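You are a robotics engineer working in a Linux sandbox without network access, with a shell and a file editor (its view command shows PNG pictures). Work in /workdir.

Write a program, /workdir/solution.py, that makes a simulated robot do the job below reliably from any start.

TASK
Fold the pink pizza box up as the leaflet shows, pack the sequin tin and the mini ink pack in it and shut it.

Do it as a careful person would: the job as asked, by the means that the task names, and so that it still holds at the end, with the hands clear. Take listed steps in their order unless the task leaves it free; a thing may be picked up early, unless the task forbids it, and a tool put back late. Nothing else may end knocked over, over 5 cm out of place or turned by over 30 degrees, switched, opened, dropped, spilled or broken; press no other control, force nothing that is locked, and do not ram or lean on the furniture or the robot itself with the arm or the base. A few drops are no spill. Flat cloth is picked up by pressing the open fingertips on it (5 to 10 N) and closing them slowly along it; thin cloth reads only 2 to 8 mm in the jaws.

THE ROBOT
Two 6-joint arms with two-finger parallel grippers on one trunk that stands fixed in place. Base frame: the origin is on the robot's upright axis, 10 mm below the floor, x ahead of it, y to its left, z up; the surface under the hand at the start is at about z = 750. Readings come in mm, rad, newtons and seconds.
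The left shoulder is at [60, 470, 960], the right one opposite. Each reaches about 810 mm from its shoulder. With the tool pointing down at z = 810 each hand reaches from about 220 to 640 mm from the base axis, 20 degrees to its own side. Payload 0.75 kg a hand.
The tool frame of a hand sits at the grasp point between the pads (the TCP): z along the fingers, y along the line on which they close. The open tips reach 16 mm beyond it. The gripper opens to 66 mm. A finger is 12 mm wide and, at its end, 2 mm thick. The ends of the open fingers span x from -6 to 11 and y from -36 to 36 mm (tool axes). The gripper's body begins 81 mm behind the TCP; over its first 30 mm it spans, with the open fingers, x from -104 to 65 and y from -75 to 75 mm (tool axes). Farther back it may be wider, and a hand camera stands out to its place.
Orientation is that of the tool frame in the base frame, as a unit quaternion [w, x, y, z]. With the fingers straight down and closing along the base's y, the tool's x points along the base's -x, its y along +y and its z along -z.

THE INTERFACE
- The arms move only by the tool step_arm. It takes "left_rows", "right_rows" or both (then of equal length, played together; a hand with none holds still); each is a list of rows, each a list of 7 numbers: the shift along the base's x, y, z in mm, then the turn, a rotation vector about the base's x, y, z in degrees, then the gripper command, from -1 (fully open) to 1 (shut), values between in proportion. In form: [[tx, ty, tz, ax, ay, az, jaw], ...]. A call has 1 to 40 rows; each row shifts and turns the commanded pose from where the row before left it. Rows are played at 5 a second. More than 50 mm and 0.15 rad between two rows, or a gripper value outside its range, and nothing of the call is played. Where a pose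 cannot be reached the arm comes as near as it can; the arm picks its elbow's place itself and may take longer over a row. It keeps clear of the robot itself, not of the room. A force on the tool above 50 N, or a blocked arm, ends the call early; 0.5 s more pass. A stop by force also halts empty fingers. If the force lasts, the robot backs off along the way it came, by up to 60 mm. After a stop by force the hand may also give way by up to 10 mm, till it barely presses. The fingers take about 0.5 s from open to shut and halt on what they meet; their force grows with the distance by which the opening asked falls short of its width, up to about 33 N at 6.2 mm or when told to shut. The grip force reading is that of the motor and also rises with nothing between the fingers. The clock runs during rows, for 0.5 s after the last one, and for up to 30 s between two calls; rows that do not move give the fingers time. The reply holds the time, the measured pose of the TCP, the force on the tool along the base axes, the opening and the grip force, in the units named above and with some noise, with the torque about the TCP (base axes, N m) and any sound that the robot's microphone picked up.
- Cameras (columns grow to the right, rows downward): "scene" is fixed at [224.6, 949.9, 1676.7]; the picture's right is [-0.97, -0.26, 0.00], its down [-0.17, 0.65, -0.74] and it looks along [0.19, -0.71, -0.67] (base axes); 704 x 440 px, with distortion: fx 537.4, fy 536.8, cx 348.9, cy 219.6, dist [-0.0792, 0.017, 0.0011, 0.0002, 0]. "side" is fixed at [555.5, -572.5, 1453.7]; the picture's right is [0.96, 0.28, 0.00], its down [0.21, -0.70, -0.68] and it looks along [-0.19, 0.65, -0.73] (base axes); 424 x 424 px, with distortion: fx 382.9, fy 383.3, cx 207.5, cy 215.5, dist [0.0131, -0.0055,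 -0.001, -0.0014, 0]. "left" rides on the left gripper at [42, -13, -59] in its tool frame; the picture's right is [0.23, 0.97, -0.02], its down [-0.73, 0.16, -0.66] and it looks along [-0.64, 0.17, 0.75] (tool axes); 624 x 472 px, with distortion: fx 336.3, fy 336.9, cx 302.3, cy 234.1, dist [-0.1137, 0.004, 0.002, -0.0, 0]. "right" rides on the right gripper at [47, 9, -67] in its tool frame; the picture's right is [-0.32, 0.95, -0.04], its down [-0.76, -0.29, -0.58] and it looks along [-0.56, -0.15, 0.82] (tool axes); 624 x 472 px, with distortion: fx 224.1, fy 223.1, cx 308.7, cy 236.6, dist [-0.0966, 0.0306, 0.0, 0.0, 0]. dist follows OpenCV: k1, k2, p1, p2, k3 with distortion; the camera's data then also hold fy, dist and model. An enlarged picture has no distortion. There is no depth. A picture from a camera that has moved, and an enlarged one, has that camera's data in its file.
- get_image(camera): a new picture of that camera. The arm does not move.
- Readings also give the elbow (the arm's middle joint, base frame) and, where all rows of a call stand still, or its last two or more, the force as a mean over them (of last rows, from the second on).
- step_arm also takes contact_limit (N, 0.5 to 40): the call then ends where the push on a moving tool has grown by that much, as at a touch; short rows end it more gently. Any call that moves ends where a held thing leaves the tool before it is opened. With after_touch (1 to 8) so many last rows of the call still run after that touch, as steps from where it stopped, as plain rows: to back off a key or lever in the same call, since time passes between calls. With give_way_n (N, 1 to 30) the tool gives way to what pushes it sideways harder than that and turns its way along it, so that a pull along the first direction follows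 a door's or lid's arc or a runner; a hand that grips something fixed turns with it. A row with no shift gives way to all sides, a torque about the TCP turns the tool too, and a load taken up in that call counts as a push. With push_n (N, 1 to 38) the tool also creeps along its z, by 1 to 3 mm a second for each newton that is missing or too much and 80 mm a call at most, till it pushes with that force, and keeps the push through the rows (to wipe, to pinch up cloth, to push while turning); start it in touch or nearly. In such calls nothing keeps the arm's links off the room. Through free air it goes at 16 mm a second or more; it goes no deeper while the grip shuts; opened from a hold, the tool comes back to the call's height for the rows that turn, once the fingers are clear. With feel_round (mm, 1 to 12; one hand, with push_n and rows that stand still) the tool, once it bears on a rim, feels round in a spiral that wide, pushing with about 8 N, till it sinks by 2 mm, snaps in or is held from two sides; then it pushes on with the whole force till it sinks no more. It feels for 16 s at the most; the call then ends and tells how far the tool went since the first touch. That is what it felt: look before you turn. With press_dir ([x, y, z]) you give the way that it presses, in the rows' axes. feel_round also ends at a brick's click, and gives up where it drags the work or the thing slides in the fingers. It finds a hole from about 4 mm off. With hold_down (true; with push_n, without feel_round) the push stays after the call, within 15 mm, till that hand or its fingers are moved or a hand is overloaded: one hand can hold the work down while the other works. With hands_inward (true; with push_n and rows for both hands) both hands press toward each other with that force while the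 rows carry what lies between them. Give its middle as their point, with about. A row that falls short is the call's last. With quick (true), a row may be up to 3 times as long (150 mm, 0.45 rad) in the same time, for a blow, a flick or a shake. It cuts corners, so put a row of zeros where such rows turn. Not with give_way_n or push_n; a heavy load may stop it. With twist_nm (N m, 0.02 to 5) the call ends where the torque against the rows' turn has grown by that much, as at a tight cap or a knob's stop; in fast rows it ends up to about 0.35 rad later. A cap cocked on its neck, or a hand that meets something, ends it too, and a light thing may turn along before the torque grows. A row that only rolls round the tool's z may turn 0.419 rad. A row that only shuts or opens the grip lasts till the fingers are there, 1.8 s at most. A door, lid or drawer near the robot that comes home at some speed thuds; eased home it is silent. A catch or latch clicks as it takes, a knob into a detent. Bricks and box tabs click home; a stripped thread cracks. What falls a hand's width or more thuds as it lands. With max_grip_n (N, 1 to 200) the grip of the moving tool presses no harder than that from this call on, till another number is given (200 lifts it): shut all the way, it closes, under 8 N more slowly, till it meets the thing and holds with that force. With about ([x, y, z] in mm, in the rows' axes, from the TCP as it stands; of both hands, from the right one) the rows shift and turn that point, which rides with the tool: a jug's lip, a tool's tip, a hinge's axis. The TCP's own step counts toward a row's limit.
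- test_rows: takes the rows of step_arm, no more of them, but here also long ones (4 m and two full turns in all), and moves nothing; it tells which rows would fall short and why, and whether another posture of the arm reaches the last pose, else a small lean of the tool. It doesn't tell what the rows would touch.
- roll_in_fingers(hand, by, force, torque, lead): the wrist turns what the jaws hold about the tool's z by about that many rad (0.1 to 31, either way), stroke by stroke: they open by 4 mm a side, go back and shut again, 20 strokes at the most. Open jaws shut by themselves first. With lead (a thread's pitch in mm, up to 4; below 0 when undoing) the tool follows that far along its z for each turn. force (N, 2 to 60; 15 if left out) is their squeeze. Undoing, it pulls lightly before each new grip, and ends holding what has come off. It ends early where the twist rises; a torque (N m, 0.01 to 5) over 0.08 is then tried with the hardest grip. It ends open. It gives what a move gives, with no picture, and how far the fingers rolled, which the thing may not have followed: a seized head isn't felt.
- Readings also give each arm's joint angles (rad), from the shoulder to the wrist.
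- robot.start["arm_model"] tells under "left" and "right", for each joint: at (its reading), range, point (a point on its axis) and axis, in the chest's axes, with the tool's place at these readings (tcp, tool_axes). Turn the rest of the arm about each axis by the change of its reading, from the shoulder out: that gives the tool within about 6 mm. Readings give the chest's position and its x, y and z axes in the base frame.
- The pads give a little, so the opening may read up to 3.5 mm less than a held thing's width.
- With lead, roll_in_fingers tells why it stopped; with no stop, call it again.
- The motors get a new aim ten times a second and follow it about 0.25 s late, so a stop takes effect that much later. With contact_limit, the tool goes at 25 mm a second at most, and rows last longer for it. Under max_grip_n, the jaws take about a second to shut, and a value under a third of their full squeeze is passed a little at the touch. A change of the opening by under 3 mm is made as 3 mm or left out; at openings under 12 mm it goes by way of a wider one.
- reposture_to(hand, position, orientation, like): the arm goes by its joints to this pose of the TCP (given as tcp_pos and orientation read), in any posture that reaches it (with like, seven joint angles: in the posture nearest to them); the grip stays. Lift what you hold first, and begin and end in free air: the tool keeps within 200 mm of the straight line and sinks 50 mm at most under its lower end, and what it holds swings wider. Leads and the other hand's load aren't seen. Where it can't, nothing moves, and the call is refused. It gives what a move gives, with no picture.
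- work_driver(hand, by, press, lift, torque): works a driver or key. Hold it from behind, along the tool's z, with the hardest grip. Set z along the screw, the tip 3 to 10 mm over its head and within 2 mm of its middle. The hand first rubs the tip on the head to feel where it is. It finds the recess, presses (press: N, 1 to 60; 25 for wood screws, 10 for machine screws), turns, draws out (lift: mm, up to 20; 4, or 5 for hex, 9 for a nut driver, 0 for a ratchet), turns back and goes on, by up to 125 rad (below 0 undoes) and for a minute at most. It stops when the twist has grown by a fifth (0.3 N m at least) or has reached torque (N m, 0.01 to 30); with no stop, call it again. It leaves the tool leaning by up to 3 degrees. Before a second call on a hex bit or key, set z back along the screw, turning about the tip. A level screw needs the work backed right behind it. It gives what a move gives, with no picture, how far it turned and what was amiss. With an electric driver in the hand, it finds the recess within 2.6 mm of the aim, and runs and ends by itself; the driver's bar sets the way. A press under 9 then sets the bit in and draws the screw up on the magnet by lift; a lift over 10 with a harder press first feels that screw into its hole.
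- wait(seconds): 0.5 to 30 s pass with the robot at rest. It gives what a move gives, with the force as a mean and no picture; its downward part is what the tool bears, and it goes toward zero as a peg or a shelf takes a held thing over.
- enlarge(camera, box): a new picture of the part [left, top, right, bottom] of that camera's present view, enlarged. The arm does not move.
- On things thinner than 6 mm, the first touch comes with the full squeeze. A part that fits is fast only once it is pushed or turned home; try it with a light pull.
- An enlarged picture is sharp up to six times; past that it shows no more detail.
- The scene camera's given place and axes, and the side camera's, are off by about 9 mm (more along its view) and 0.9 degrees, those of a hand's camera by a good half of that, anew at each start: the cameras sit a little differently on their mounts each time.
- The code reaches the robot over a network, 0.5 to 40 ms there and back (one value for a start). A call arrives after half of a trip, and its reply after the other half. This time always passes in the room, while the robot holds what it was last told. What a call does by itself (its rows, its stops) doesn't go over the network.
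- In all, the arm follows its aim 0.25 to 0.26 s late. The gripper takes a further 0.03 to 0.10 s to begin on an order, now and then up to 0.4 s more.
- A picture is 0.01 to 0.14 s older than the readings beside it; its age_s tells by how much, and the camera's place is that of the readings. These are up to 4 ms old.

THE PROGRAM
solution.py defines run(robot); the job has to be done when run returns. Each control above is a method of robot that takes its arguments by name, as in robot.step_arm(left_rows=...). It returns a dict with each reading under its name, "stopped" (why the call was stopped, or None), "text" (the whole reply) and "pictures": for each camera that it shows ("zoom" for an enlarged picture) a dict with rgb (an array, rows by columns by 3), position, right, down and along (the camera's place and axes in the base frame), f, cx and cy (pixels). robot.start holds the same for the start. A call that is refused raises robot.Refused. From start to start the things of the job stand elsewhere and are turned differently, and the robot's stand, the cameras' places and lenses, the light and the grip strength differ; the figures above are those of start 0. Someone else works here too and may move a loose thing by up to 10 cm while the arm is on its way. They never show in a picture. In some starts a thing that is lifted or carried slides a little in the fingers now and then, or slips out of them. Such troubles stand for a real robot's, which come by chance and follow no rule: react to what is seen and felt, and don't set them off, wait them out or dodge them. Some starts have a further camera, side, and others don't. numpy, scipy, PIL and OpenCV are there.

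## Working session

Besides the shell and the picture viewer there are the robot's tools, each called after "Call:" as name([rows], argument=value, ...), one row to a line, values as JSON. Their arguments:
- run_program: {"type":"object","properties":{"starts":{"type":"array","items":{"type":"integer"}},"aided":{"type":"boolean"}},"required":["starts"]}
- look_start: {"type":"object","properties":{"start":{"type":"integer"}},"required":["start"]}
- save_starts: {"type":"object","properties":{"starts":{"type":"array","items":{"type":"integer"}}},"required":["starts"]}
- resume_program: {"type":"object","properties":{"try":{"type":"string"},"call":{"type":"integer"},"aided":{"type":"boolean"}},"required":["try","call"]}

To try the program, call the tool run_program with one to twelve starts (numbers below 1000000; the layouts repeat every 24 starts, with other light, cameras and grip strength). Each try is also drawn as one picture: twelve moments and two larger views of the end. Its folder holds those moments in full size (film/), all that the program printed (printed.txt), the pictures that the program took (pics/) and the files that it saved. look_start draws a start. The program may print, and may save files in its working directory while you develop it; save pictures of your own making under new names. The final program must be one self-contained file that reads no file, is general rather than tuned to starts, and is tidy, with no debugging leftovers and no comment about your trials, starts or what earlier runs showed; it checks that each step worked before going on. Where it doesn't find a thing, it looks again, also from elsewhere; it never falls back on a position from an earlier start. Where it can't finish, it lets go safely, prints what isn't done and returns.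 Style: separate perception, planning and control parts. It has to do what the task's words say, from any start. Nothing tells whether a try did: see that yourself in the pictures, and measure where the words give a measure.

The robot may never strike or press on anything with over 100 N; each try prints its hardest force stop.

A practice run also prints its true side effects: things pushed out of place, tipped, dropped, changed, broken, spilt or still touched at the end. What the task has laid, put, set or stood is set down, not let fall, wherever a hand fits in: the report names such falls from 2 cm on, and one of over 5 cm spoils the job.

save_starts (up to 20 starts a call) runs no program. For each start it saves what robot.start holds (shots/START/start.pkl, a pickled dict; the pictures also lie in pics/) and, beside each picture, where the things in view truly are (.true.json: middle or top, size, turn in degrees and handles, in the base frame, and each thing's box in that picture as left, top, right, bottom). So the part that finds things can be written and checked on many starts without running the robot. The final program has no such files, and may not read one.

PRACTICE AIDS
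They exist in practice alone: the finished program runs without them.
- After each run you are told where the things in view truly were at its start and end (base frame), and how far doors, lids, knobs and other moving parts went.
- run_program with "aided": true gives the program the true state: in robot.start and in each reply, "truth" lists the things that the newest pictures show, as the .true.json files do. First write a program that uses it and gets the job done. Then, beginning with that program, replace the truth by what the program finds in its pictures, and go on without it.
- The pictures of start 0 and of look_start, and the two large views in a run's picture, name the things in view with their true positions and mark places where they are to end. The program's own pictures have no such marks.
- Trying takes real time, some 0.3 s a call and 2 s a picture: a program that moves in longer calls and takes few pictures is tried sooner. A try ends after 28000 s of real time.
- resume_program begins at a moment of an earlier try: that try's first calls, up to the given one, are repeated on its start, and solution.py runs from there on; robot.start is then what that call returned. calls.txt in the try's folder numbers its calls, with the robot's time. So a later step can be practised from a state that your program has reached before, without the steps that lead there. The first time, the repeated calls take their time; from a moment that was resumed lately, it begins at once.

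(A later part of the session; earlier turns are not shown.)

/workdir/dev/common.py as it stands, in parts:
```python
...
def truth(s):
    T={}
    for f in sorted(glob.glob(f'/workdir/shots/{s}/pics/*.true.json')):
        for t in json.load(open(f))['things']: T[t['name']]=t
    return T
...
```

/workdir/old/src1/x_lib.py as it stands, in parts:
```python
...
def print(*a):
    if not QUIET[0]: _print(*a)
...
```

```bash
cd /workdir && cat src/b_perception.py
```

```text
from a_geometry import *
# ======================================================================================
# Perception
# ======================================================================================

TABLE_GUESS = 742


def sample(image, uv):
    uv = np.asarray(uv, np.float32)
    return cv2.remap(image, uv[..., 0], uv[..., 1], cv2.INTER_LINEAR, borderMode=cv2.BORDER_REPLICATE)


class View:
    """One picture with its lens and the camera's given seat on its hand or in the room."""

    def __init__(self, camera, picture, reading):
        self.camera, self.rgb = camera, picture['rgb']
        U, _, V = np.linalg.svd(np.array([picture['right'], picture['down'], picture['along']], float).T)
        self.seat = pose(U @ V, picture['position'])
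        self.joints = {hand: read_joints(reading, hand) for hand in SHOULDER}
        self.widths = {hand: reading[hand + '_grip_width'] for hand in SHOULDER}
        if camera in SHOULDER:
            self.seat = inv(read_tcp(reading, camera) @ TCP_TO_TIP) @ self.seat
        self.focal = np.array([picture['f'], picture.get('fy', picture['f'])], float)
        self.centre = np.array([picture['cx'], picture['cy']], float)
        self.dist = np.array(picture.get('dist', np.zeros(5)), float)
        self.size = np.array(self.rgb.shape[1::-1])
        smooth = cv2.GaussianBlur(self.rgb.astype(np.float32), (0, 0), 0.7)
        logs = np.log(smooth + 8)
        self.pink = logs @ np.float32([0.45, -1, 0.55])
        self.light = logs.mean(2)
        self.dark = (smooth.max(2) < 62).astype(np.uint8)
        self.robot = cv2.dilate(cv2.erode(self.dark, np.ones((7, 7))), np.ones((11, 11)))

    def project(self, T, points):
        """Pixels of points as seen from the camera pose T; far off the picture if behind it."""
        C = (np.asarray(points, float) - T[:3, 3]) @ T[:3, :3]
        k1, k2, p1, p2, k3 = self.dist
        depth = np.maximum(C[..., 2], 1e-2)
        x, y = C[..., 0] / depth, C[..., 1] / depth
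        r2 = np.minimum(x * x + y * y, 2.6)
        k = 1 + r2 * (k1 + r2 * (k2 + r2 * k3))
        a, b = np.clip(x, -2, 2), np.clip(y, -2, 2)
        u = x * k + 2 * p1 * a * b + p2 * (r2 + 2 * a * a)
        v = y * k + 2 * p2 * a * b + p1 * (r2 + 2 * b * b)
        return np.clip(np.stack([u, v], -1) * self.focal + self.centre, -2e4, 2e4)

    def rays(self, T, uv):
        K = np.array([[self.focal[0], 0, self.centre[0]], [0, self.focal[1], self.centre[1]], [0, 0, 1]])
        xy = cv2.undistortPoints(np.asarray(uv, float).reshape(-1, 1, 2), K, self.dist).reshape(-1, 2)
        return np.c_[xy, np.ones(len(xy))] @ T[:3, :3].T

    def shows(self, uv):
        """Whether pixels are in the picture and not taken by the robot's dark body."""
        inside = np.all((uv > 2) & (uv < self.size - 3), -1)
        at = np.clip(np.round(uv).astype(int), 0, self.size - 1)
        return inside & (self.robot[at[..., 1], at[..., 0]] == 0)


def edge_samples(step=4):
    """Points along the cut edges of the flat blank: panel number, place, direction, outward normal."""
    rows = []
    for number, panel in enumerate(PANELS.values()):
        for i in panel.cut:
            n = int(np.linalg.norm(panel.edges[i]) / step)
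            for t in (np.arange(n) + 0.5) / max(n, 1):
                point = panel.corners[i] + t * panel.edges[i]
                if panel is PANELS['inner wall'] and i == 2 and 28 < abs(point[0]) < 62:
                    point = point + 2 * panel.normals[i]
                rows.append((number, point, unit(panel.edges[i]), panel.normals[i]))
    return [np.array(column) for column in zip(*rows)]


EDGE_PANEL, EDGE_POINT, EDGE_ALONG, EDGE_OUT = edge_samples()


def place_points(box, panels, points):
    T = np.array([box.placed[name] for name in PANELS])[panels]
    return np.einsum('nij,nj->ni', T[:, :3, :3], points) + T[:, :3, 3]


def first_hits(box, eye, points):
    """For rays from the eye through the points: how far along (1 at the point) each meets each panel."""
    hits = np.full((len(PANELS), len(points)), np.inf)
    for number, (name, panel) in enumerate(PANELS.items()):
        T = inv(box.placed[name])
        start, rays = apply(T, eye), (points - eye) @ T[:3, :3].T
        t = -start[2] / np.where(np.abs(rays[:, 2]) < 1e-9, 1e-9, rays[:, 2])
        met = start + rays * t[:, None]
        inside = np.all(met @ panel.normals.T <= (panel.corners * panel.normals).sum(1), 1) & (t > 0)
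        hits[number, inside] = t[inside]
    return hits


class Edges:
    """The box's cut edges that were found in a view, within `reach` pixels of where they were expected."""

    def __init__(self, view, T, box, reach):
        self.view = view
        eye = T[:3, 3]
        facing = np.array([np.sign(apply(inv(box.placed[name]), eye)[2]) for name in PANELS])
        points = EDGE_POINT + np.outer(facing[EDGE_PANEL], Z) * CARD / 2
        placed = place_points(box, EDGE_PANEL, points)
        uv = view.project(T, placed)
        along = unit(view.project(T, place_points(box, EDGE_PANEL, points + EDGE_ALONG)) - uv)
        normal = along[:, ::-1] * [1, -1]
        outward = ((view.project(T, place_points(box, EDGE_PANEL, points + EDGE_OUT)) - uv) * normal).sum(1)
        normal *= np.sign(outward)[:, None]
        hits = first_hits(box, eye, placed)
        hits[EDGE_PANEL, np.arange(len(placed))] = np.inf
        window = int(np.clip(reach / 2, 3, 8))
        beyond = eye + view.rays(T, np.clip(uv + normal * (window + 1), -50, view.size + 50))
        outline = np.isinf(first_hits(box, eye, beyond).min(0))
        keep = (hits.min(0) > 1) & view.shows(uv) & outline
        self.expected = int(keep.sum())
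        uv, normal = uv[keep], normal[keep]
        offset, found = self.search(view, uv, normal, reach, window)
        self.panels, self.points = EDGE_PANEL[keep][found], points[keep][found]
        self.normal, self.pixels = normal[found], (uv + normal * offset[:, None])[found]

    @staticmethod
    def search(view, uv, normal, reach, window):
        if not len(uv):
            return np.zeros(0), np.zeros(0, bool)
        steps = np.arange(-reach - window, reach + window + 0.1, 0.5)
        line = uv[:, None] + normal[:, None] * steps[:, None]
        k = 2 * window
        kernel = np.r_[np.ones(k), 0, -np.ones(k)].astype(np.float32)[None] / k
        drop = cv2.filter2D(sample(view.pink, line), -1, kernel)
        clear = cv2.erode(view.shows(line).astype(np.uint8), np.ones((1, 2 * k + 1)))
        drop, steps = (drop * clear)[:, k:-k], steps[k:-k]
        best = np.clip(drop.argmax(1), 2, len(steps) - 3)
        a, b, c = (drop[np.arange(len(uv)), best + i] for i in (-2, 0, 2))
        return steps[best] + np.clip(0.5 * (a - c) / np.minimum(a - 2 * b + c, -1e-6), -1, 1), b > 0.06

    def misses(self, T, box):
        uv = self.view.project(T, place_points(box, self.panels, self.points))
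        return ((uv - self.pixels) * self.normal).sum(1)


def soften(residuals, scale):
    """Residuals whose squares sum to the Cauchy loss."""
    return np.sign(residuals) * np.sqrt(np.log1p((residuals / scale) ** 2))


def solve(residuals, spread, start=None, rounds=6):
    """Gauss-Newton steps for unknowns that have a normal prior of this spread about zero."""
    spread = np.asarray(spread, float)
    start = np.zeros(len(spread)) if start is None else start / spread
    return spread * least_squares(lambda x: np.r_[residuals(x * spread), x], start,
                                  diff_step=None, max_nfev=rounds, method='trf', x_scale=3).x


def table_grid(z, cell):
    x, y = np.meshgrid(np.arange(0, 860, cell), np.arange(-620, 800, cell), indexing='ij')
    return np.stack([x, y, np.full(x.shape, z)], -1).astype(float)


def find_blank(view, T, z, cell=4):
    """The place of the flat blank on the table that best explains the pink in a view."""
    grid = table_grid(z, cell)
    uv = view.project(T, grid)
    seen, pink = view.shows(uv).astype(np.float32), sample(view.pink, uv)
    size, best = 2 * int(330 / cell) + 1, (-np.inf, None)
    for yaw in range(-180, 180, 6):
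        blank, shape = Box({'x': 0, 'y': 0, 'z': 0, 'yaw': yaw}), np.zeros((size, size), np.float32)
        for name in PANELS:
            cv2.fillConvexPoly(shape, np.round(blank.corners(name)[:, 1::-1] / cell + size // 2).astype(np.int32), 1)
        ring = cv2.dilate(shape, cv2.getStructuringElement(cv2.MORPH_ELLIPSE, (17, 17))) - shape
        (n_in, s_in), (n_out, s_out) = ([cv2.filter2D(image, -1, mask, borderType=cv2.BORDER_CONSTANT)
                                         for image in (seen, pink * seen)] for mask in (shape, ring))
        n_in, n_out = np.maximum(n_in, 1), np.maximum(n_out, 1)
        score = (s_in / n_in - s_out / n_out) * np.sqrt(n_in * n_out / (n_in + n_out))
        if score.max() > best[0]:
            x, y, _ = grid.reshape(-1, 3)[score.argmax()]
            best = score.max(), Box({'x': x, 'y': y, 'z': z, 'yaw': yaw})
    return best[1]


def resect(view, T, box, reaches=(40, 24, 12, 6, 3)):
    """Moves the camera till the box's edges fit. Gives them, or None if too few of them fit."""
    x = np.zeros(6)
    for reach in reaches:
        edges = Edges(view, T @ small_motion(x), box, reach)
        if len(edges.pixels) < 30:
            return None
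        x = solve(lambda x: soften(edges.misses(T @ small_motion(x), box), max(0.7, reach / 6)),
                  [0.06] * 3 + [15] * 3, x, 15)
    good = np.abs(edges.misses(T @ small_motion(x), box)) < 1.5
    return edges if good.sum() > max(40, 0.6 * edges.expected) else None


class Calibration:
    """How far the joints' zeros, the cameras and the right shoulder are from where they are read."""

    def __init__(self, errors=None):
        self.errors = errors or {}

    def zero_error(self, hand):
        return self.errors.get(hand + ' joints', np.zeros(6))

    def footing(self, hand):
        return small_motion(self.errors.get(hand + ' shoulder', np.zeros(6)))

    def hand(self, hand, joints):
        return self.footing(hand) @ forward(hand, joints + self.zero_error(hand))

    def seat(self, view):
        error = self.errors.get(view.camera, np.zeros(6))
        return pose(exp(error[:3]) @ view.seat[:3, :3], view.seat[:3, 3] + error[3:])

    def camera(self, view):
        if view.camera not in SHOULDER:
            return self.seat(view)
        return self.hand(view.camera, view.joints[view.camera]) @ self.seat(view)


def calibrate(all_edges, blank):
    """Finds the calibration and the blank's place with which all views of the blank agree."""
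    spreads = {}
    for camera in sorted({edges.view.camera for edges in all_edges}):
        spreads[camera] = [0.01] * 3 + [8] * 3
        if camera in SHOULDER:
            spreads[camera + ' joints'] = [0.01] * 3 + [0.04] * 3
        if camera == RIGHT:
            spreads[camera + ' shoulder'] = [0.002] * 3 + [6] * 3

    def unpack(x):
        moved = blank.but({key: blank[key] + d for key, d in zip(('x', 'y', 'z', 'yaw'), x)})
        return Calibration(dict(zip(spreads, x[4:].reshape(-1, 6)))), moved

    def residuals(x, scale):
        calibration, box = unpack(x)
        return np.concatenate([0.5 * soften(edges.misses(calibration.camera(edges.view), box), scale)
                               for edges in all_edges])

    x, spread = None, np.r_[60, 60, 15, 10, np.concatenate(list(spreads.values()))]
    for scale in (20, 4, 1):
        x = solve(lambda x: residuals(x, scale), spread, x, 12)
    return unpack(x)


def fit_edges(views, calibration, box, spreads, reaches=(10, 6, 3, 2)):
    """Adjusts the values named in `spreads` till the box's edges fit the views. Reaches are in mm."""
    cameras = [calibration.camera(view) for view in views]
    scales = [view.focal[0] / np.linalg.norm(T[:3, 3] - box.frame[:3, 3]) for view, T in zip(views, cameras)]

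    def changed(x):
        return box.but({key: box[key] + d for key, d in zip(spreads, x)})

    def misses(box):
        return np.concatenate([edges.misses(T, box) / scale for edges, T, scale in zip(found, cameras, scales)])

    x = np.zeros(len(spreads))
    for reach in reaches:
        found = [Edges(view, T, changed(x), int(reach * scale) + 2) for view, T, scale in zip(views, cameras, scales)]
        x = solve(lambda x: soften(misses(changed(x)), max(0.8, reach / 4)), list(spreads.values()), x)
    return changed(x)


class Eyes:
    """Takes pictures."""

    def __init__(self, robot, rig):
        self.robot, self.rig = robot, rig
        self.calibration = Calibration()
        self.wide = {camera: View(camera, picture, robot.start) for camera, picture in robot.start['pictures'].items()}
        self.fixed = [camera for camera in self.wide if camera not in SHOULDER]

    def view(self, camera):
        return View(camera, self.robot.get_image(camera=camera)['pictures'][camera], self.rig.reply)

    def close_up(self, camera, points, margin=45):
        """A view that is enlarged round these points."""
        wide = self.wide[camera]
        T = self.calibration.seat(wide)
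        if camera in SHOULDER:
            T = self.calibration.hand(camera, self.rig.joints(camera)) @ T
        uv = wide.project(T, points)
        pad = margin * wide.focal[0] / np.linalg.norm(points.mean(0) - T[:3, 3])
        share = max(((np.ptp(uv, axis=0) + 2 * pad) / wide.size).max(), 1 / 6)
        if share > 0.75:
            return self.view(camera)
        size = wide.size * share
        corner = np.clip((uv.min(0) + uv.max(0) - size) / 2, 0, wide.size - size)
        reply = self.robot.enlarge(camera=camera, box=[int(v) for v in (*corner, *(corner + size))])
        return View(camera, reply['pictures']['zoom'], self.rig.reply)
```

```bash
cd /workdir && cat src/c_control.py
```

```text
from a_geometry import *
# ======================================================================================
# Control
# ======================================================================================

OPEN, SHUT = 66, 0
GRIP_STIFFNESS = 2.8
JOINT_STIFFNESS = np.array([150, 210, 220, 50, 60, 20.])


class Trouble(Exception):
    """A step could not be done as planned."""


class Way:
    """A waypoint: the hand's pose, its opening, and a downward push at `at` along the tool's y."""

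    def __init__(self, T, jaw=None, push=0, at=0, speed=25, spin=6):
        self.T, self.jaw, self.push, self.at, self.speed, self.spin = T, jaw, push, at, speed, spin


class Arm:
    """Turns true poses into rows that make up for the arm's zero errors, sag and friction."""

    def __init__(self, hand):
        self.hand = hand
        self.zero_error, self.footing = np.zeros(6), np.eye(4)
        self.jaw = OPEN
        self.trim = np.zeros(6)
        self.command = self.aim = self.heading = self.torque = None

    def restart(self, command, joints):
        self.command, self.aim = command, joints
        self.heading, self.torque = np.zeros(6), np.zeros(6)

    def pose_at(self, joints):
        return self.footing @ forward(self.hand, joints + self.zero_error)

    @property
    def target(self):
        return self.pose_at(self.aim)

    def solve(self, T):
        """The joint readings at which the hand truly has this pose, or None."""
        q = inverse(self.hand, inv(self.footing) @ T)
        if q is None:
            return None
        q = q - self.zero_error
        return q if np.all((q > JOINT_LOW) & (q < JOINT_HIGH)) else None

    def rows_to_joints(self, q, push=0, at=0):
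        T, points, axes = arm_chain(self.hand, q)
        torque = np.cross(axes, apply(T, at * Y) - points) @ (-push * Z) / 1000
        change = q - self.aim + (torque - self.torque) / JOINT_STIFFNESS
        self.heading = np.clip(self.heading + change / np.radians(0.06), -1, 1)
        self.aim, self.torque = q, torque
        g = gravity_torques(self.hand, q)
        friction = np.radians([0.18, 0.41 + 0.115 * abs(g[1] - torque[1]), 0.5, 0.17, 0.28, 0.19])
        sag = np.radians([0, 0.17 + 0.18 * g[1], 0.42, 0.8 * g[3], 0.4 * g[4] - 0.06, 0])
        lead = self.trim - sag + friction * self.heading + torque / JOINT_STIFFNESS
        command = forward(self.hand, q + lead) @ inv(TCP_TO_TIP)
        step, rotation = difference(self.command, command)
        self.command = command
        n = int(max(np.linalg.norm(step) / 49, np.linalg.norm(rotation) / 0.148)) + 1
        return [[*map(float, np.r_[step, np.degrees(rotation)] / n), float(1 - 2 * self.jaw / OPEN)]] * n

    def rows_along(self, ways):
        """Rows for straight moves through the waypoints."""
        here, plan = self.target, []
        for way in ways:
            step, rotation = difference(here, way.T)
            n = int(max(np.linalg.norm(step) / way.speed, np.degrees(np.linalg.norm(rotation)) / way.spin)) + 1
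            for t in np.arange(1, n + 1) / n:
                q = self.solve(pose(exp(rotation * t) @ here[:3, :3], here[:3, 3] + step * t))
                if q is None or np.abs(q - (plan[-1][0] if plan else self.aim)).max() > 1:
                    raise Trouble(f'the {self.hand} arm cannot reach {np.round(way.T[:3, 3])}')
                plan.append((q, way))
            here = way.T
        rows = []
        for q, way in plan:
            self.jaw = self.jaw if way.jaw is None else way.jaw
            rows += self.rows_to_joints(q, way.push, way.at)
        return rows

    def rows_swinging(self, T):
        """Rows for a straight move in free air in which the wrist's joints turn evenly."""
        start, end, here = self.aim, self.solve(T), self.target
        if end is None:
            raise Trouble(f'the {self.hand} arm cannot reach {np.round(T[:3, 3])}')
        step = T[:3, 3] - here[:3, 3]
        n = int(max(np.linalg.norm(step) / 28, np.abs(end - start).max() / 0.12)) + 1
        rows = []
        for t in np.arange(1, n + 1) / n:
            even = start + (end - start) * t
            q = self.solve(pose(self.pose_at(even)[:3, :3], here[:3, 3] + step * t))
            rows += self.rows_to_joints(even if q is None or np.abs(q - even).max() > 0.6 else q)
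        return rows


class Rig:
    """The robot's two arms."""

    def __init__(self, robot):
        self.robot, self.reply = robot, robot.start
        self.arms = {hand: Arm(hand) for hand in SHOULDER}
        self.heard = []

    def joints(self, hand):
        return read_joints(self.reply, hand)

    def where(self, hand):
        return self.arms[hand].pose_at(self.joints(hand))

    def target(self, hand):
        return self.arms[hand].target

    def width(self, hand):
        return self.reply[hand + '_grip_width']

    def squeeze(self, hand):
        return self.reply[hand + '_grip_force']

    def reaches(self, hand, *poses):
        return all(self.arms[hand].solve(T) is not None for T in poses)

    def adopt(self, calibration):
        for hand, arm in self.arms.items():
            arm.zero_error, arm.footing = calibration.zero_error(hand), calibration.footing(hand)

    def anchor(self, hand):
        """In free air: gives the arm an absolute command, from which rows can be reckoned."""
        T = shift(z=15) @ read_tcp(self.reply, hand)
        x, y, z, w = Rotation.from_matrix(T[:3, :3]).as_quat().tolist()
        self.reply = self.robot.reposture_to(hand=hand, position=T[:3, 3].tolist(), orientation=[w, x, y, z])
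        self.arms[hand].restart(T, self.joints(hand))

    def play(self, rows):
        """Plays rows of one or both hands; the one that is done first holds still."""
        count = max(map(len, rows.values()))
        rows = {hand: r + [[0.] * 6 + r[-1][6:]] * (count - len(r)) for hand, r in rows.items()}
        for i in range(0, count, 40):
            self.reply = self.robot.step_arm(**{hand + '_rows': r[i:i + 40] for hand, r in rows.items()})
            fault = self.reply['stopped'] or next((key for key in self.reply if 'out of reach' in key), None)
            if fault:
                for hand in rows:
                    self.arms[hand].restart(read_tcp(self.reply, hand), self.joints(hand))
                raise Trouble(fault)

    def move(self, hand, *ways):
        self.play({hand: self.arms[hand].rows_along(ways)})

    def swing(self, hand, T, jaw=None):
        if jaw is not None:
            self.arms[hand].jaw = jaw
        self.play({hand: self.arms[hand].rows_swinging(T)})

    def travel(self, hand, T, height, jaw=None):
        """Goes up to at least this height, over to the pose, and down to it."""
        arm, here = self.arms[hand], self.target(hand)
        above = shift(z=max(0, height - T[2, 3])) @ T
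        if not self.reaches(hand, above, T):
            raise Trouble(f'the {hand} arm cannot reach {np.round(T[:3, 3])}')
        if here[2, 3] < height - 1:
            self.move(hand, Way(shift(z=height - here[2, 3]) @ here))
        self.swing(hand, above, jaw)
        if height > T[2, 3]:
            self.move(hand, Way(shift(z=min(12, height - T[2, 3])) @ T), Way(T, speed=6))

    def grip(self, hand, jaw):
        self.arms[hand].jaw = jaw
        self.play({hand: [[0.] * 6 + [float(1 - 2 * jaw / OPEN)]] * 2})

    def pinch(self, hand, force):
        """Narrows the jaws till they squeeze with about this force. They cannot move by less than 3 mm."""
        arm = self.arms[hand]
        self.grip(hand, arm.jaw - 3.5)
        for _ in range(4):
            jaw = arm.jaw - (force - self.squeeze(hand)) / GRIP_STIFFNESS
            if abs(jaw - arm.jaw) < 0.7:
                break
            self.grip(hand, max(jaw, arm.jaw) + 3.2)
            self.grip(hand, jaw)

    def let_go(self, hand):
        """After a stop: opens, backs out along the fingers and upward, and starts afresh."""
        self.grip(hand, min(OPEN, max(self.arms[hand].jaw, self.width(hand) + 18)))
        way_out = unit(Z - self.where(hand)[:3, 2])
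        self.reply = self.robot.step_arm(**{hand + '_rows': [
            [*map(float, 12 * way_out), 0., 0., 0., float(1 - 2 * self.arms[hand].jaw / OPEN)]] * 6})
        self.anchor(hand)

    def wait(self, seconds):
        self.reply = self.robot.wait(seconds=seconds)

    def trim(self, hand):
        """In free air: learns by how much the joints miss their aim."""
        arm = self.arms[hand]
        arm.trim = np.clip(arm.trim + 0.8 * (arm.aim - self.joints(hand)), -0.01, 0.01)
```

```bash
cd /workdir && cat src/d_planning.py src/e_job.py
```

```text
from c_control import *
# ======================================================================================
# Planning: the hands' ways, from the box as it was last seen
# ======================================================================================

TOP = CARD / 2
SURVEY = {LEFT: [(-150, 35, -150, 330), (180, 0, 0, 220), (-90, 0, 0, 180), (-90, 20, 180, 110),
                 (-90, 25, -90, 130), (-90, 20, 0, 110), (0, 0, 0, 170), (90, 0, 0, 130), (90, 25, 90, 170)],
          RIGHT: [(150, 35, 150, 330), (170, 15, -120, 220), (90, 20, 180, 130), (90, 30, -90, 140),
                  (90, 15, 0, 130), (60, 0, 0, 220), (-10, 15, -120, 180)]}
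PARKED = {LEFT: shift(330, 480, 1020) @ attitude(-45), RIGHT: shift(330, -260, 990) @ attitude(90, 15, -105)}


def viewpoint(arm, seat, target, turned, height):
    """A pose of this attitude, `height` over the target, from which the hand's camera sees it."""
    camera = turned @ seat
    place = target - camera[:3, 3] + camera[:3, 2] * (height + camera[2, 3]) / camera[2, 2]
    place[0] = np.clip(place[0], 290, 450)
    outward = (place - SHOULDER[arm.hand]) * [1, 1, 0]
    place += unit(outward) * max(0, 330 - np.linalg.norm(outward))
    for _ in range(50):
        q = arm.solve(shift(*place) @ turned)
        if q is not None and q[2] > 0.7:
            break
        place -= 10 * unit(outward)
    return shift(*place) @ turned


class Straddle:
    """Poses of a hand whose jaws close across a crease, one finger inside it and one outside."""

    def __init__(self, box, name, flip, along=0):
        outline = apply(PANELS[name].unhinge, PANELS[name].corners)
        self.length, self.flip = outline[:, 0].max(), flip
        self.hinge = box.hinge(name) @ shift(y=outline[outline[:, 0] > self.length - 1, 1].mean() + along)

    def at(self, x, z, tilt=0, beside=0):
        """The point `beside` the hand's middle (outward) is at x, z; the wrist tilts inward."""
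        return self.hinge @ shift(x, 0, z) @ turn(Y, -tilt) @ shift(x=-beside) @ attitude(-90 * self.flip)


def plan_prying(hand, angle, start_tilt=-2.0, push=22, inset=5):
    """One fingertip holds the card down at the crease; the other pinches the flap's edge and lifts it."""
    edge = hand.length * cos(angle)
    gap, x, tilt = edge + inset, -inset - 4, 26 if angle < 4 else 38
    held, outer_tip = gap - 1.2, hand.flip * gap / 2

    def outer(x, z, tilt):
        return hand.at(x, z, tilt, gap / 2)

    def inner(x, z, tilt, width):
        return hand.at(x, z, tilt, -width / 2)

    ready = Way(outer(edge + 6, 6, -7), gap)
    meet = [Way(outer(edge + out, -TOP, t), push=6, at=outer_tip, speed=3, spin=1.5)
            for out, t in ((6, -7), (-2.5, -7), (-4, start_tilt))]
    meet += [Way(inner(x, TOP, start_tilt, gap), push=force, at=-0.8 * outer_tip) for force in (push / 2, push, push)]
    tilts = (*np.arange(start_tilt, 0.1, 0.3), 0.5, 1.4, *np.arange(3, tilt + 0.1, 1.5))
    lift = [Way(inner(x, TOP, t, held), push=push - max(0, t - 15) / 4, at=-outer_tip) for t in tilts]
    leave = [Way(inner(x, TOP + 1, tilt, held), gap + 5, 4, -outer_tip), Way(inner(x, 3, tilt * 0.4, held), spin=3),
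             Way(inner(x + 4, 12, tilt * 0.4, held), speed=4), Way(inner(x + 4, 50, 0, held))]
    return [ready], meet, lift, leave


def plan_wall_fold(hand, angle, peak):
    """The jaws close on the wall's two faces, which stands it up, and bend it on to `peak`."""
    lean = np.clip(angle - 90, -6, 30)
    depth = min(24, (hand.length * sin(angle) - 3) / cos(lean))

    def holding(wall_angle, tilt, width, out=0, up=0):
        edge = hand.length * np.array([cos(wall_angle), sin(wall_angle)]) + (out, up)
        return hand.at(*edge, tilt, width / 2) @ shift(z=depth)

    touch = depth * np.tan(np.radians(90 + lean - angle)) + CARD
    gap = min(OPEN, touch + 22)
    ready = Way(holding(angle, lean, gap, 8) @ shift(z=-depth - 8), gap)
    ways = [Way(holding(angle, lean, gap, 8), speed=8)]
    for width in np.arange(min(touch, gap - 4), 7, -3.3):
        wall_angle = 90 + lean - np.degrees(np.arctan2(width - CARD, depth))
        ways.append(Way(holding(wall_angle, lean, width, 0, 2), width, speed=8))
    ways += [Way(holding(90 + lean, lean, 0, 0, 2), SHUT, speed=8)] * 3
    ways += [Way(holding(a, a - 90, 0, 0, 1)) for a in np.linspace(90 + lean, peak, 12)]
    rest = 0.6 * peak
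    back = [Way(holding(a, a - 90, 0, 0, 1)) for a in np.linspace(peak, rest, 11)]
    back += [Way(back[-1].T, 24)] * 3 + [Way(back[-1].T @ shift(z=-depth - 15), speed=12)]
    return [ready], ways, back


def on_edge(box, name, point, depth, skew=0, flip=1):
    """The hand on the two faces of a panel, `depth` past a point (flat x, y) of its edge.

    Without skew the fingers point at the panel's crease; skew turns them in the panel's plane.
    """
    flat = shift(*point) @ pose(PANELS[name].hinge[:3, :3]) @ turn(Z, skew)
    return box.placed[name] @ flat @ turn(Y, 90) @ attitude(90 * flip) @ shift(z=depth)


def plan_taking(T, depth, gap=26):
    return [Way(T @ shift(z=-depth - 12), gap)], [Way(T, speed=10)] + [Way(T, SHUT)] * 4


def plan_leaving(T, depth, gap=26):
    return [Way(T, gap)] * 3 + [Way(T @ shift(z=-depth - 15), speed=12)]


def plan_carry(box, goal, side, skew, flip, lift=5):
    """Takes the box by a side wall to its goal."""
    name, point = side + ' side', (SIDES[side] * (HALF_WIDTH + WALL), 25)
    spin = wrap(goal['yaw'] - box['yaw'])
    start, end = (apply(b.frame, 50 * Y) for b in (box, goal))
    held = inv(box.frame @ shift(y=50)) @ on_edge(box, name, point, 26, skew, flip)
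    path = [shift(*start + t * (end - start)) @ turn(Z, box['yaw'] + t * spin) @ held for t in np.linspace(0, 1, 8)]
    carry = [Way(shift(z=lift) @ T, speed=12, spin=4) for T in path]
    return (*plan_taking(path[0], 26), carry, [Way(path[-1], speed=6)] + plan_leaving(path[-1], 26))


def plan_pressing(box, x, y, turned, gap, push):
    """Two fingertips hold the flat card down."""
    T = box.frame @ shift(x, y, TOP + 6 * abs(turned[2, 0])) @ turned
    return [Way(shift(z=9) @ T, gap)], [Way(T, speed=3)] + [Way(T, push=push)] * 2


def plan_ear(box, name, peak, flip):
    """Takes an ear by its faces from above and turns it about its crease."""
    side, end, _ = name.split()
    s, e = SIDES[side], 1 if end == 'back' else -1
    upright = box.but({side + ' side': max(box[side + ' side'], 84)})

    def holding(angle):
        return on_edge(upright.but({name: angle}), name, (s * 131.7, e * 92), 24, -90 * s * e, flip)

    fold = [Way(holding(a), spin=8) for a in np.linspace(box[name], peak, 19)]
    back = [Way(holding(a), spin=8) for a in np.linspace(peak, 0.6 * peak, 8)]
    return (*plan_taking(fold[0].T, 24), fold, back + plan_leaving(back[-1].T, 24))
from b_perception import *
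from d_planning import *
# ======================================================================================
# The job: look, plan, move, check
# ======================================================================================


class Job:
    def __init__(self, robot):
        self.rig = Rig(robot)
        self.eyes = Eyes(robot, self.rig)
        self.box = None

    def go_look(self, hand, target, turned, height):
        seat = self.eyes.wide[hand].seat
        self.rig.swing(hand, viewpoint(self.rig.arms[hand], seat, target, turned, height), OPEN)

    def survey(self):
        """Finds the flat blank, and calibrates arms and cameras on views of it."""
        rig, eyes = self.rig, self.eyes
        for hand in SHOULDER:
            rig.anchor(hand)
            rig.swing(hand, PARKED[hand], OPEN)
        found, middle = [], np.array([380., 170, TABLE_GUESS])
        for hand in SHOULDER:
            for *turned, height in SURVEY[hand]:
                self.go_look(hand, middle, attitude(*turned), height)
                rig.grip(hand, OPEN)
                view = eyes.view(hand)
                T = eyes.calibration.camera(view)
                known = sum(edges.view.camera == hand for edges in found)
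                blank = self.box if known else find_blank(view, T, middle[2])
                edges = resect(view, T, blank)
                if edges:
                    found.append(edges)
                    if known in (0, 2):
                        eyes.calibration, self.box = calibrate(found, self.box or blank)
                        middle = apply(self.box.frame, [0, 50, 0]) * [1, 1, 0] + TABLE_GUESS * Z
            rig.swing(hand, PARKED[hand])
        for camera in eyes.fixed:
            view = eyes.close_up(camera, self.box.all_corners())
            found.append(resect(view, view.seat, self.box, (70, 40, 20, 10, 5, 3)))
        eyes.calibration, self.box = calibrate([edges for edges in found if edges], self.box)
        rig.adopt(eyes.calibration)

    @property
    def clear_height(self):
        return max(self.box.top, self.box['z'] + 40) + 25

    def take_views(self):
        rig, corners = self.rig, self.box.all_corners()
        middle = (corners.min(0) + corners.max(0)) / 2
        T = viewpoint(rig.arms[LEFT], self.eyes.wide[LEFT].seat, middle, attitude(-95, 12, -80), 270)
        rig.travel(LEFT, T, self.clear_height, OPEN)
        rig.grip(LEFT, OPEN)
        return [self.eyes.close_up(camera, corners) for camera in (LEFT, RIGHT, 'scene')]

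    def begin(self, hand, plans):
        """Takes the first plan that the arm can follow, goes to its start and gives its other parts."""
        for plan in plans:
            start = plan[0][0]
            above = shift(z=max(0, self.clear_height - start.T[2, 3])) @ start.T
            if self.rig.reaches(hand, above, *(way.T for part in plan for way in part)):
                self.rig.travel(hand, start.T, self.clear_height, start.jaw)
                self.rig.trim(hand)
                return plan[1:]
        raise Trouble(f'the {hand} arm cannot reach its work')

    def withdraw(self, hand):
        self.rig.travel(hand, PARKED[hand], self.clear_height, OPEN)

    def until(self, done, action, failure, tries=4):
        """Acts and looks until the pictures show that it has worked."""
        for attempt in range(tries):
            if done(attempt):
                return
            try:
                action(attempt)
            except Trouble as trouble:
                print('Trying again:', trouble)
                self.recover()
            self.look()
        if not done(tries):
            raise Trouble(failure)

    def recover(self):
        for hand in SHOULDER:
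            if self.rig.where(hand)[2, 3] < self.clear_height:
                self.rig.let_go(hand)
            else:
                self.rig.anchor(hand)
        self.withdraw(RIGHT)

    def stand_up(self, name, wanted, peak=134):
        """Folds a flap up from the table until it stays at the wanted angle."""
        rig, peaks = self.rig, []

        def fold(attempt):
            angle = self.box[name]
            hands = [Straddle(self.box, name, flip) for flip in (1, -1)]
            hands.sort(key=lambda hand: hand.at(0, 0)[1, 0], reverse=attempt % 4 < 3)
            if angle < 17:
                meet, bend, leave = self.begin(LEFT, [plan_prying(hand, angle) for hand in hands])
                rig.move(LEFT, *meet)
                rig.pinch(LEFT, 8.5)
                print('pinch', f1([hands[0].length * cos(angle) + 5, rig.arms[LEFT].jaw, rig.width(LEFT), rig.squeeze(LEFT)]))
            else:
                peaks.append(peak + min(4 * len(peaks), 8))
                bend, leave = self.begin(LEFT, [plan_wall_fold(hand, angle, peaks[-1]) for hand in hands])
            rig.move(LEFT, *bend)
            rig.wait(3 if angle < 17 else 15)
            show(rig, LEFT, 'peak', self.box.hinge(name))
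            rig.move(LEFT, *leave)

        self.until(lambda _: self.box[name] > wanted - 2 * len(peaks), fold, f'the {name} does not stay up', 14)

    def carry(self, goal, side='right'):
        plans = [plan_carry(self.box, self.box.but(goal), side, skew, flip) for skew in (0, 20, -20) for flip in (1, -1)]
        self.rig.move(LEFT, *sum(self.begin(LEFT, plans), []))
        self.look()

    def fold_ear(self, name, peak=130):
        rig = self.rig
        plans = sorted((plan_ear(self.box, name, peak, flip) for flip in (1, -1)), key=lambda plan: plan[0][0].T[1, 0])
        take, fold, back = self.begin(LEFT, plans)
        rig.move(LEFT, *take, *fold)
        rig.wait(10)
        show(rig, LEFT, 'ear')
        rig.move(LEFT, *back)
```

```bash
cd /workdir && cat dev/hooks.py dev/lib.py dev/e3.py dev/x.sh dev/common.py dev/mont.py
```

```text
# ---------------- dev hooks (never part of the final program)
import pickle, glob, time, sys, traceback
np.set_printoptions(precision=1, suppress=True, linewidth=220)
RESUME = None
def f0(a): return ' '.join('%.0f' % x for x in np.ravel(a))
def f1(a): return ' '.join('%.1f' % x for x in np.ravel(a))
def ab(n): return ''.join(w[0] for w in n.split()).upper()
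class Tap:
    def __init__(s, robot):
        s._r = robot; s.start = robot.start; s.Refused = robot.Refused; s.log = [('start', {}, robot.start)]; s.n0 = 0; s.T = {}; s.fresh = []; s.upd(robot.start); s.notes = []
    def upd(s, r):
        if 'truth' in r: s.fresh = []
        for t in r.get('truth', []): n = t['name'].replace('pink pizza box ', ''); s.T[n] = t; s.fresh.append(n)
    @property
    def n(s): return s.n0 + len(s.log) - 1
    def __getattr__(s, n):
        def f(**k):
            r = getattr(s._r, n)(**k); s.log.append((n, k, r)); s.upd(r)
            for key in r:
                if not key.startswith(('left_', 'right_', 'chest', 'time', 'text', 'stopped', 'truth', 'pictures', 'taken', 'stops')) and 'allow a turn' not in key and n != 'enlarge': print(s.n, key, r[key])
            return r
        return f
TAP = None
def true_box(z):
    b = TAP.T['pink pizza box']
    return Box({'x': b['centre'][0], 'y': b['centre'][1], 'z': z, 'yaw': b['yaw'], **{n: TAP.T[n]['now'] for n in HINGES if n in TAP.T}})
def truth_line():
    if 'pink pizza box' not in TAP.T: return ''
    b = TAP.T['pink pizza box']
    return 'box ' + f0([*b['centre'], b['yaw'], b['tilt']]) + ' ' + ' '.join(f"{ab(n)}{TAP.T[n]['now']:.0f}" for n in HINGES if n in TAP.T and abs(TAP.T[n]['now']) > 1.5)
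def show(rig, h, tag='', B=np.eye(4)):
    M, C = rig.where(h), rig.target(h)
    print(TAP.n, tag, h[0], 'e', f1(B[:3, :3].T @ (M[:3, 3] - C[:3, 3])), 'F', f0(rig.reply[h + '_force']), 'w%.1f/%.0f' % (rig.width(h), rig.squeeze(h)), truth_line())
class _P(pickle.Pickler):
    def persistent_id(s, o):
        if o is TAP: return 'TAP'
        if isinstance(o, type) and globals().get(o.__name__) is o and o.__module__ == __name__: return o.__name__
class _U(pickle.Unpickler):
    def persistent_load(s, p): return globals()[p]
def save(state, tag=''):
    with open(f'state{TAP.n}.pkl', 'wb') as f: _P(f).dump((state, TAP.T))
    print('[%d %s]' % (TAP.n, tag))
def load():
    state, T = _U(open(glob.glob(f'/workdir/runs/{RESUME[0]}*/state{RESUME[1]}.pkl')[0], 'rb')).load()
    TAP.n0 = RESUME[1]; TAP.T = {**T, **TAP.T}
    return state
def run(robot):
    global TAP
    TAP = Tap(robot)
    try: main(TAP)
    finally: pickle.dump(TAP.log, open('log.pkl', 'wb')); _P(open('notes.pkl', 'wb')).dump(TAP.notes)
def truth_mapped(job):
    t = true_box(job.box['z']); T = job.fix @ t.frame
    return t.but({'x': T[0, 3], 'y': T[1, 3], 'yaw': bearing(T[:3, 0])})
def aided_look(job, *a, **k):
    views = job.take_views(); t = truth_mapped(job)
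    job.box = fit_edges(views, job.eyes.calibration, t, {'x': 5, 'y': 5, 'yaw': 2}, (5, 3, 2))
    TAP.notes.append(('look', len(TAP.log), job.box.values, job.eyes.calibration.errors))
    print('   ', truth_line())
    return job.box
Job.look = aided_look
def begin(robot):
    if RESUME: return load()
    job = Job(robot); job.survey(); job.fix = job.box.frame @ inv(true_box(job.box['z']).frame); save(job, 'survey')
    return job
def drag(job, x, y, yaw):
    rig = job.rig; B = job.box.frame; G = job.box.but({'x': x, 'y': y, 'yaw': yaw}).frame; K = lambda z: shift(0, 50, z) @ attitude(-90)
    rig.travel(LEFT, B @ K(9), job.clear_height, OPEN)
    rig.move(LEFT, Way(B @ K(.8), speed=3), *[Way(B @ K(.8), push=8)] * 2, Way(G @ K(.8), push=8, speed=10), Way(G @ K(60)))
def snap(job, cam='side', r=90, at=(0, 0, 30)):
    job.eyes.close_up(cam, apply(job.box.frame, [at]), r)
def tips(rig, hand, tag=''):
    M = inv(hand.hinge) @ rig.where(LEFT); w = rig.width(LEFT); A, B = (apply(M, s * hand.flip * w / 2 * Y) for s in (-1, 1))
    return '%s A %.1f %.1f B %.1f %.1f t%.1f w%.1f/%.0f' % (tag, A[0], A[2], B[0], B[2], np.degrees(np.arctan2(B[2] - A[2], B[0] - A[0])), w, rig.squeeze(LEFT))
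def tipzoom(job, hand, side=1, r=12):
    job.eyes.close_up(LEFT, apply(job.rig.where(LEFT), [side * hand.flip * job.rig.width(LEFT) / 2 * Y]), r)
RESUME=('034',163)
def main(robot):
    job = begin(robot); rig = job.rig
    job.stand_up('left side', 76); save(job)
    job.carry({'x': 395, 'y': 185, 'yaw': 0}); save(job)
    press, = job.begin(RIGHT, [plan_pressing(job.box, 20, -155, attitude(-90, 45, -90), OPEN, 12)]); rig.move(RIGHT, *press); show(rig, RIGHT, 'hold')
    for n in ('right front ear', 'left front ear', 'right back ear', 'left back ear'):
        job.fold_ear(n); job.look(); save(job)
#!/bin/sh
# usage: x.sh < experiment   (builds a dev solution.py)
cd /workdir; (cat src/?_*.py | grep -v '^from [a-z]_[a-z]* import'; cat dev/hooks.py dev/lib.py; cat) > solution.py
import json,glob,pickle,numpy as np
def truth(s):
    T={}
    for f in sorted(glob.glob(f'/workdir/shots/{s}/pics/*.true.json')):
        for t in json.load(open(f))['things']: T[t['name']]=t
    return T
def start(s): return pickle.load(open(f'/workdir/shots/{s}/start.pkl','rb'))
import sys; sys.path.append('/workdir/src')
np.set_printoptions(precision=2,suppress=True,linewidth=200)
def loadlog(n): return pickle.load(open(sorted(glob.glob(f'/workdir/runs/{n}*'))[-1]+'/log.pkl','rb'))
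import sys,glob,cv2,numpy as np,os
# mont.py run pattern cols width [slice]
run=sorted(glob.glob(f'/workdir/runs/{sys.argv[1]}*'))[-1]
fs=sorted(sum([glob.glob(f'{run}/pics/*{p}*.png') if '/' not in p else glob.glob(f'{run}/{p}') for p in sys.argv[2].split(',')],[]))
if len(sys.argv)>5: fs=eval('fs['+sys.argv[5]+']') if ':' in sys.argv[5] else [fs[int(i)] for i in sys.argv[5].split(',')]
c=int(sys.argv[3]);w=int(sys.argv[4]);h=w*3//4
ims=[]
for f in fs:
    a=cv2.imread(f); s=min(w/a.shape[1],h/a.shape[0]); a=cv2.resize(a,None,fx=s,fy=s,interpolation=cv2.INTER_AREA)[:h,:w]
    o=np.zeros((h,w,3),np.uint8);o[:a.shape[0],:a.shape[1]]=a; cv2.putText(o,os.path.basename(f)[:-4],(3,14),0,.5,(0,255,255));ims.append(o)
while len(ims)%c: ims.append(ims[0]*0)
cv2.imwrite('/workdir/dev/a.png',np.vstack([np.hstack(ims[i:i+c]) for i in range(0,len(ims),c)]))
```

```bash
cd /workdir && ls runs | tail -12 && ls runs/038* && cat runs/038*/printed.txt | head -60 && ls pics start0/pics
```

```text
029_start7
030_start0
030_start12
030_start7
031_start0
032_start0
033_start0
034_start0
035_start0
036_start0
037_start0
038_start0
calls.txt
film
film.png
log.pkl
notes.pkl
pics
printed.txt
solution.py
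pinch 57.0 50.5 52.4 7.2
171 peak l e 4.7 -0.2 0.1 F -15 9 23 w51.5/4 box 403 190 750 1 0 LS29 RS78
    box 410 190 751 2 0 LS11 RS78
pinch 56.1 46.8 49.5 6.7
190 peak l e 1.5 -0.6 0.1 F -16 9 21 w49.1/13 box 415 191 750 2 0 LS39 RS78
    box 422 191 751 3 0 LS18 RS78
201 peak l e -0.2 1.4 1.1 F -14 8 3 w0.0/26 box 431 193 751 5 0 LS18 RS78
    box 431 193 751 5 0 LS18 RS78
212 peak l e -1.9 1.7 2.6 F -16 9 3 w0.0/24 box 438 194 751 6 0 LS18 RS78
    box 438 194 751 6 0 LS18 RS78
223 peak l e -1.6 -0.2 2.0 F -18 10 4 w0.0/24 box 446 197 751 7 0 LS18 RS78
    box 446 197 751 7 0 LS18 RS78
234 peak l e -0.1 1.8 2.2 F -19 10 4 w0.0/25 box 453 199 751 8 0 LS18 RS78
    box 453 199 751 8 0 LS18 RS78
245 peak l e -1.6 1.4 0.1 F -21 10 5 w0.0/25 box 462 201 751 9 0 LS18 RS78
    box 462 201 751 9 0 LS18 RS78
256 peak l e -1.8 1.6 2.3 F -20 10 4 w0.0/25 box 471 203 751 10 0 LS18 RS78
    box 471 203 751 10 0 LS18 RS78
Trying again: the left arm cannot reach its work
    box 471 203 751 10 0 LS18 RS78
Trying again: the left arm cannot reach its work
    box 471 203 751 10 0 LS18 RS78
Trying again: the left arm cannot reach its work
    box 471 203 751 10 0 LS18 RS78
Trying again: the left arm cannot reach its work
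    box 471 203 751 10 0 LS18 RS78
Trying again: the left arm cannot reach its work
    box 471 203 751 10 0 LS18 RS78
Trying again: the left arm cannot reach its work
    box 471 203 751 10 0 LS18 RS78
Traceback (most recent call last):
  File "solution.py", line 1039, in run
    try: main(TAP)
         ~~~~^^^^^
  File "solution.py", line 1069, in main
    job.stand_up('left side', 76); save(job)
    ~~~~~~~~~~~~^^^^^^^^^^^^^^^^^
  File "solution.py", line 974, in stand_up
    self.until(lambda _: self.box[name] > wanted - 2 * len(peaks), fold, f'the {name} does not stay up', 14)
    ~~~~~~~~~~^^^^^^^^^^^^^^^^^^^^^^^^^^^^^^^^^^^^^^^^^^^^^^^^^^^^^^^^^^^^^^^^^^^^^^^^^^^^^^^^^^^^^^^^^^^^^^
  File "solution.py", line 943, in until
    raise Trouble(failure)
<run_path>.Trouble: the left side does not stay up
pics:

start0/pics:
000_left.json
000_left.png
000_right.json
000_right.png
000_scene.json
000_scene.png
000_side.json
000_side.png
```

View /workdir/start0/pics/000_scene.png

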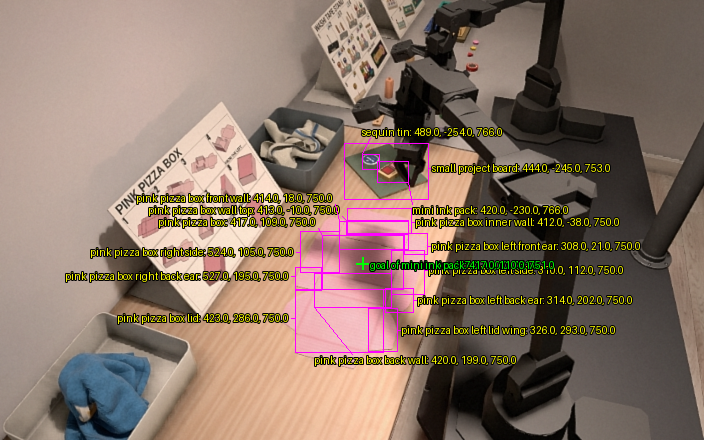

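```bash
cd /workdir && ls runs/001*/pics runs/002*/pics | head -40; python3 - <<'E'
import sys; sys.path.append('dev')
from common import *
T=truth(0)
for k,v in T.items():
    if 'pizza' in k or 'tin' in k or 'ink' in k or 'board' in k: print({a:b for a,b in v.items() if a!='box'})
E
```

```text
{'name': 'pink pizza box', 'centre': [417.0, 109.0, 750.0], 'size': [162.0, 129.0, 2.0], 'yaw': -2.0, 'tilt': 0, 'foot_top_z': [749.0, 751.0]}
{'name': 'sequin tin', 'centre': [489.0, -254.0, 766.0], 'size': [49.0, 49.0, 17.0], 'yaw': -36.0, 'tilt': 0, 'foot_top_z': [757.0, 774.0]}
{'name': 'pink pizza box inside', 'top': [417.0, 110.0, 751.0], 'size': [136.0, 96.0], 'yaw': -2.0}
{'name': 'mini ink pack', 'centre': [420.0, -230.0, 766.0], 'size': [80.0, 44.0, 17.0], 'yaw': -120.0, 'tilt': 0, 'foot_top_z': [757.0, 774.0]}
{'name': 'pink pizza box left side', 'centre': [310.0, 112.0, 750.0], 'moves': 'turns', 'axis': [0.03, 1.0, 0.0], 'pivot': [336.0, 111.0, 750.0], 'now': -0.0, 'shut_open': [90.0, 0.0]}
{'name': 'pink pizza box left back ear', 'centre': [314.0, 202.0, 750.0], 'handles': [[325.0, 223.0, 750.0]], 'moves': 'turns', 'axis': [1.0, -0.03, 0.0], 'pivot': [312.0, 174.0, 750.0], 'now': 0.0, 'shut_open': [90.0, 0.0]}
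{'name': 'small project board', 'centre': [444.0, -245.0, 753.0], 'size': [156.0, 201.0, 8.0], 'yaw': 44.0, 'tilt': 0, 'foot_top_z': [749.0, 757.0]}
{'name': 'pink pizza box inner wall', 'centre': [412.0, -38.0, 750.0], 'handles': [[412.0, -56.0, 750.0]], 'moves': 'turns', 'axis': [-1.0, 0.03, 0.0], 'pivot': [413.0, -13.0, 750.0], 'now': 0.0, 'shut_open': [90.0, 0.0]}
{'name': 'pink pizza box back wall', 'centre': [420.0, 199.0, 750.0], 'moves': 'turns', 'axis': [1.0, -0.03, 0.0], 'pivot': [420.0, 173.0, 750.0], 'now': -0.0, 'shut_open': [90.0, 0.0]}
{'name': 'pink pizza box left front ear', 'centre': [308.0, 21.0, 750.0], 'handles': [[318.0, -2.0, 750.0]], 'moves': 'turns', 'axis': [-1.0, 0.03, 0.0], 'pivot': [308.0, 50.0, 750.0], 'now': -0.0, 'shut_open': [90.0, 0.0]}
{'name': 'pink pizza box wall top', 'centre': [413.0, -10.0, 750.0], 'moves': 'turns', 'axis': [-1.0, 0.03, 0.0], 'pivot': [414.0, -8.0, 750.0], 'now': -0.0, 'shut_open': [90.0, 0.0]}
{'name': 'pink pizza box left lid wing', 'centre': [326.0, 293.0, 750.0], 'handles': [[309.0, 306.0, 750.0]], 'moves': 'turns', 'axis': [0.03, 1.0, 0.0], 'pivot': [346.0, 289.0, 750.0], 'now': 0.0, 'shut_open': [90.0, 0.0]}
{'name': 'pink pizza box front wall', 'centre': [414.0, 18.0, 750.0], 'moves': 'turns', 'axis': [-1.0, 0.03, 0.0], 'pivot': [415.0, 44.0, 750.0], 'now': -0.0, 'shut_open': [90.0, 0.0]}
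{'name': 'pink pizza box lid', 'centre': [423.0, 286.0, 750.0], 'moves': 'turns', 'axis': [1.0, -0.03, 0.0], 'pivot': [421.0, 225.0, 750.0], 'now': 0.0, 'shut_open': [90.0, 0.0]}
{'name': 'pink pizza box right side', 'centre': [524.0, 105.0, 750.0], 'moves': 'turns', 'axis': [-0.03, -1.0, 0.0], 'pivot': [498.0, 106.0, 750.0], 'now': -0.0, 'shut_open': [90.0, 0.0]}
{'name': 'pink pizza box right back ear', 'centre': [527.0, 195.0, 750.0], 'handles': [[523.0, 216.0, 750.0]], 'moves': 'turns', 'axis': [1.0, -0.03, 0.0], 'pivot': [527.0, 167.0, 750.0], 'now': 0.0, 'shut_open': [90.0, 0.0]}ls: cannot access 'runs/001*/pics': No such file or directory
ls: cannot access 'runs/002*/pics': No such file or directory
```

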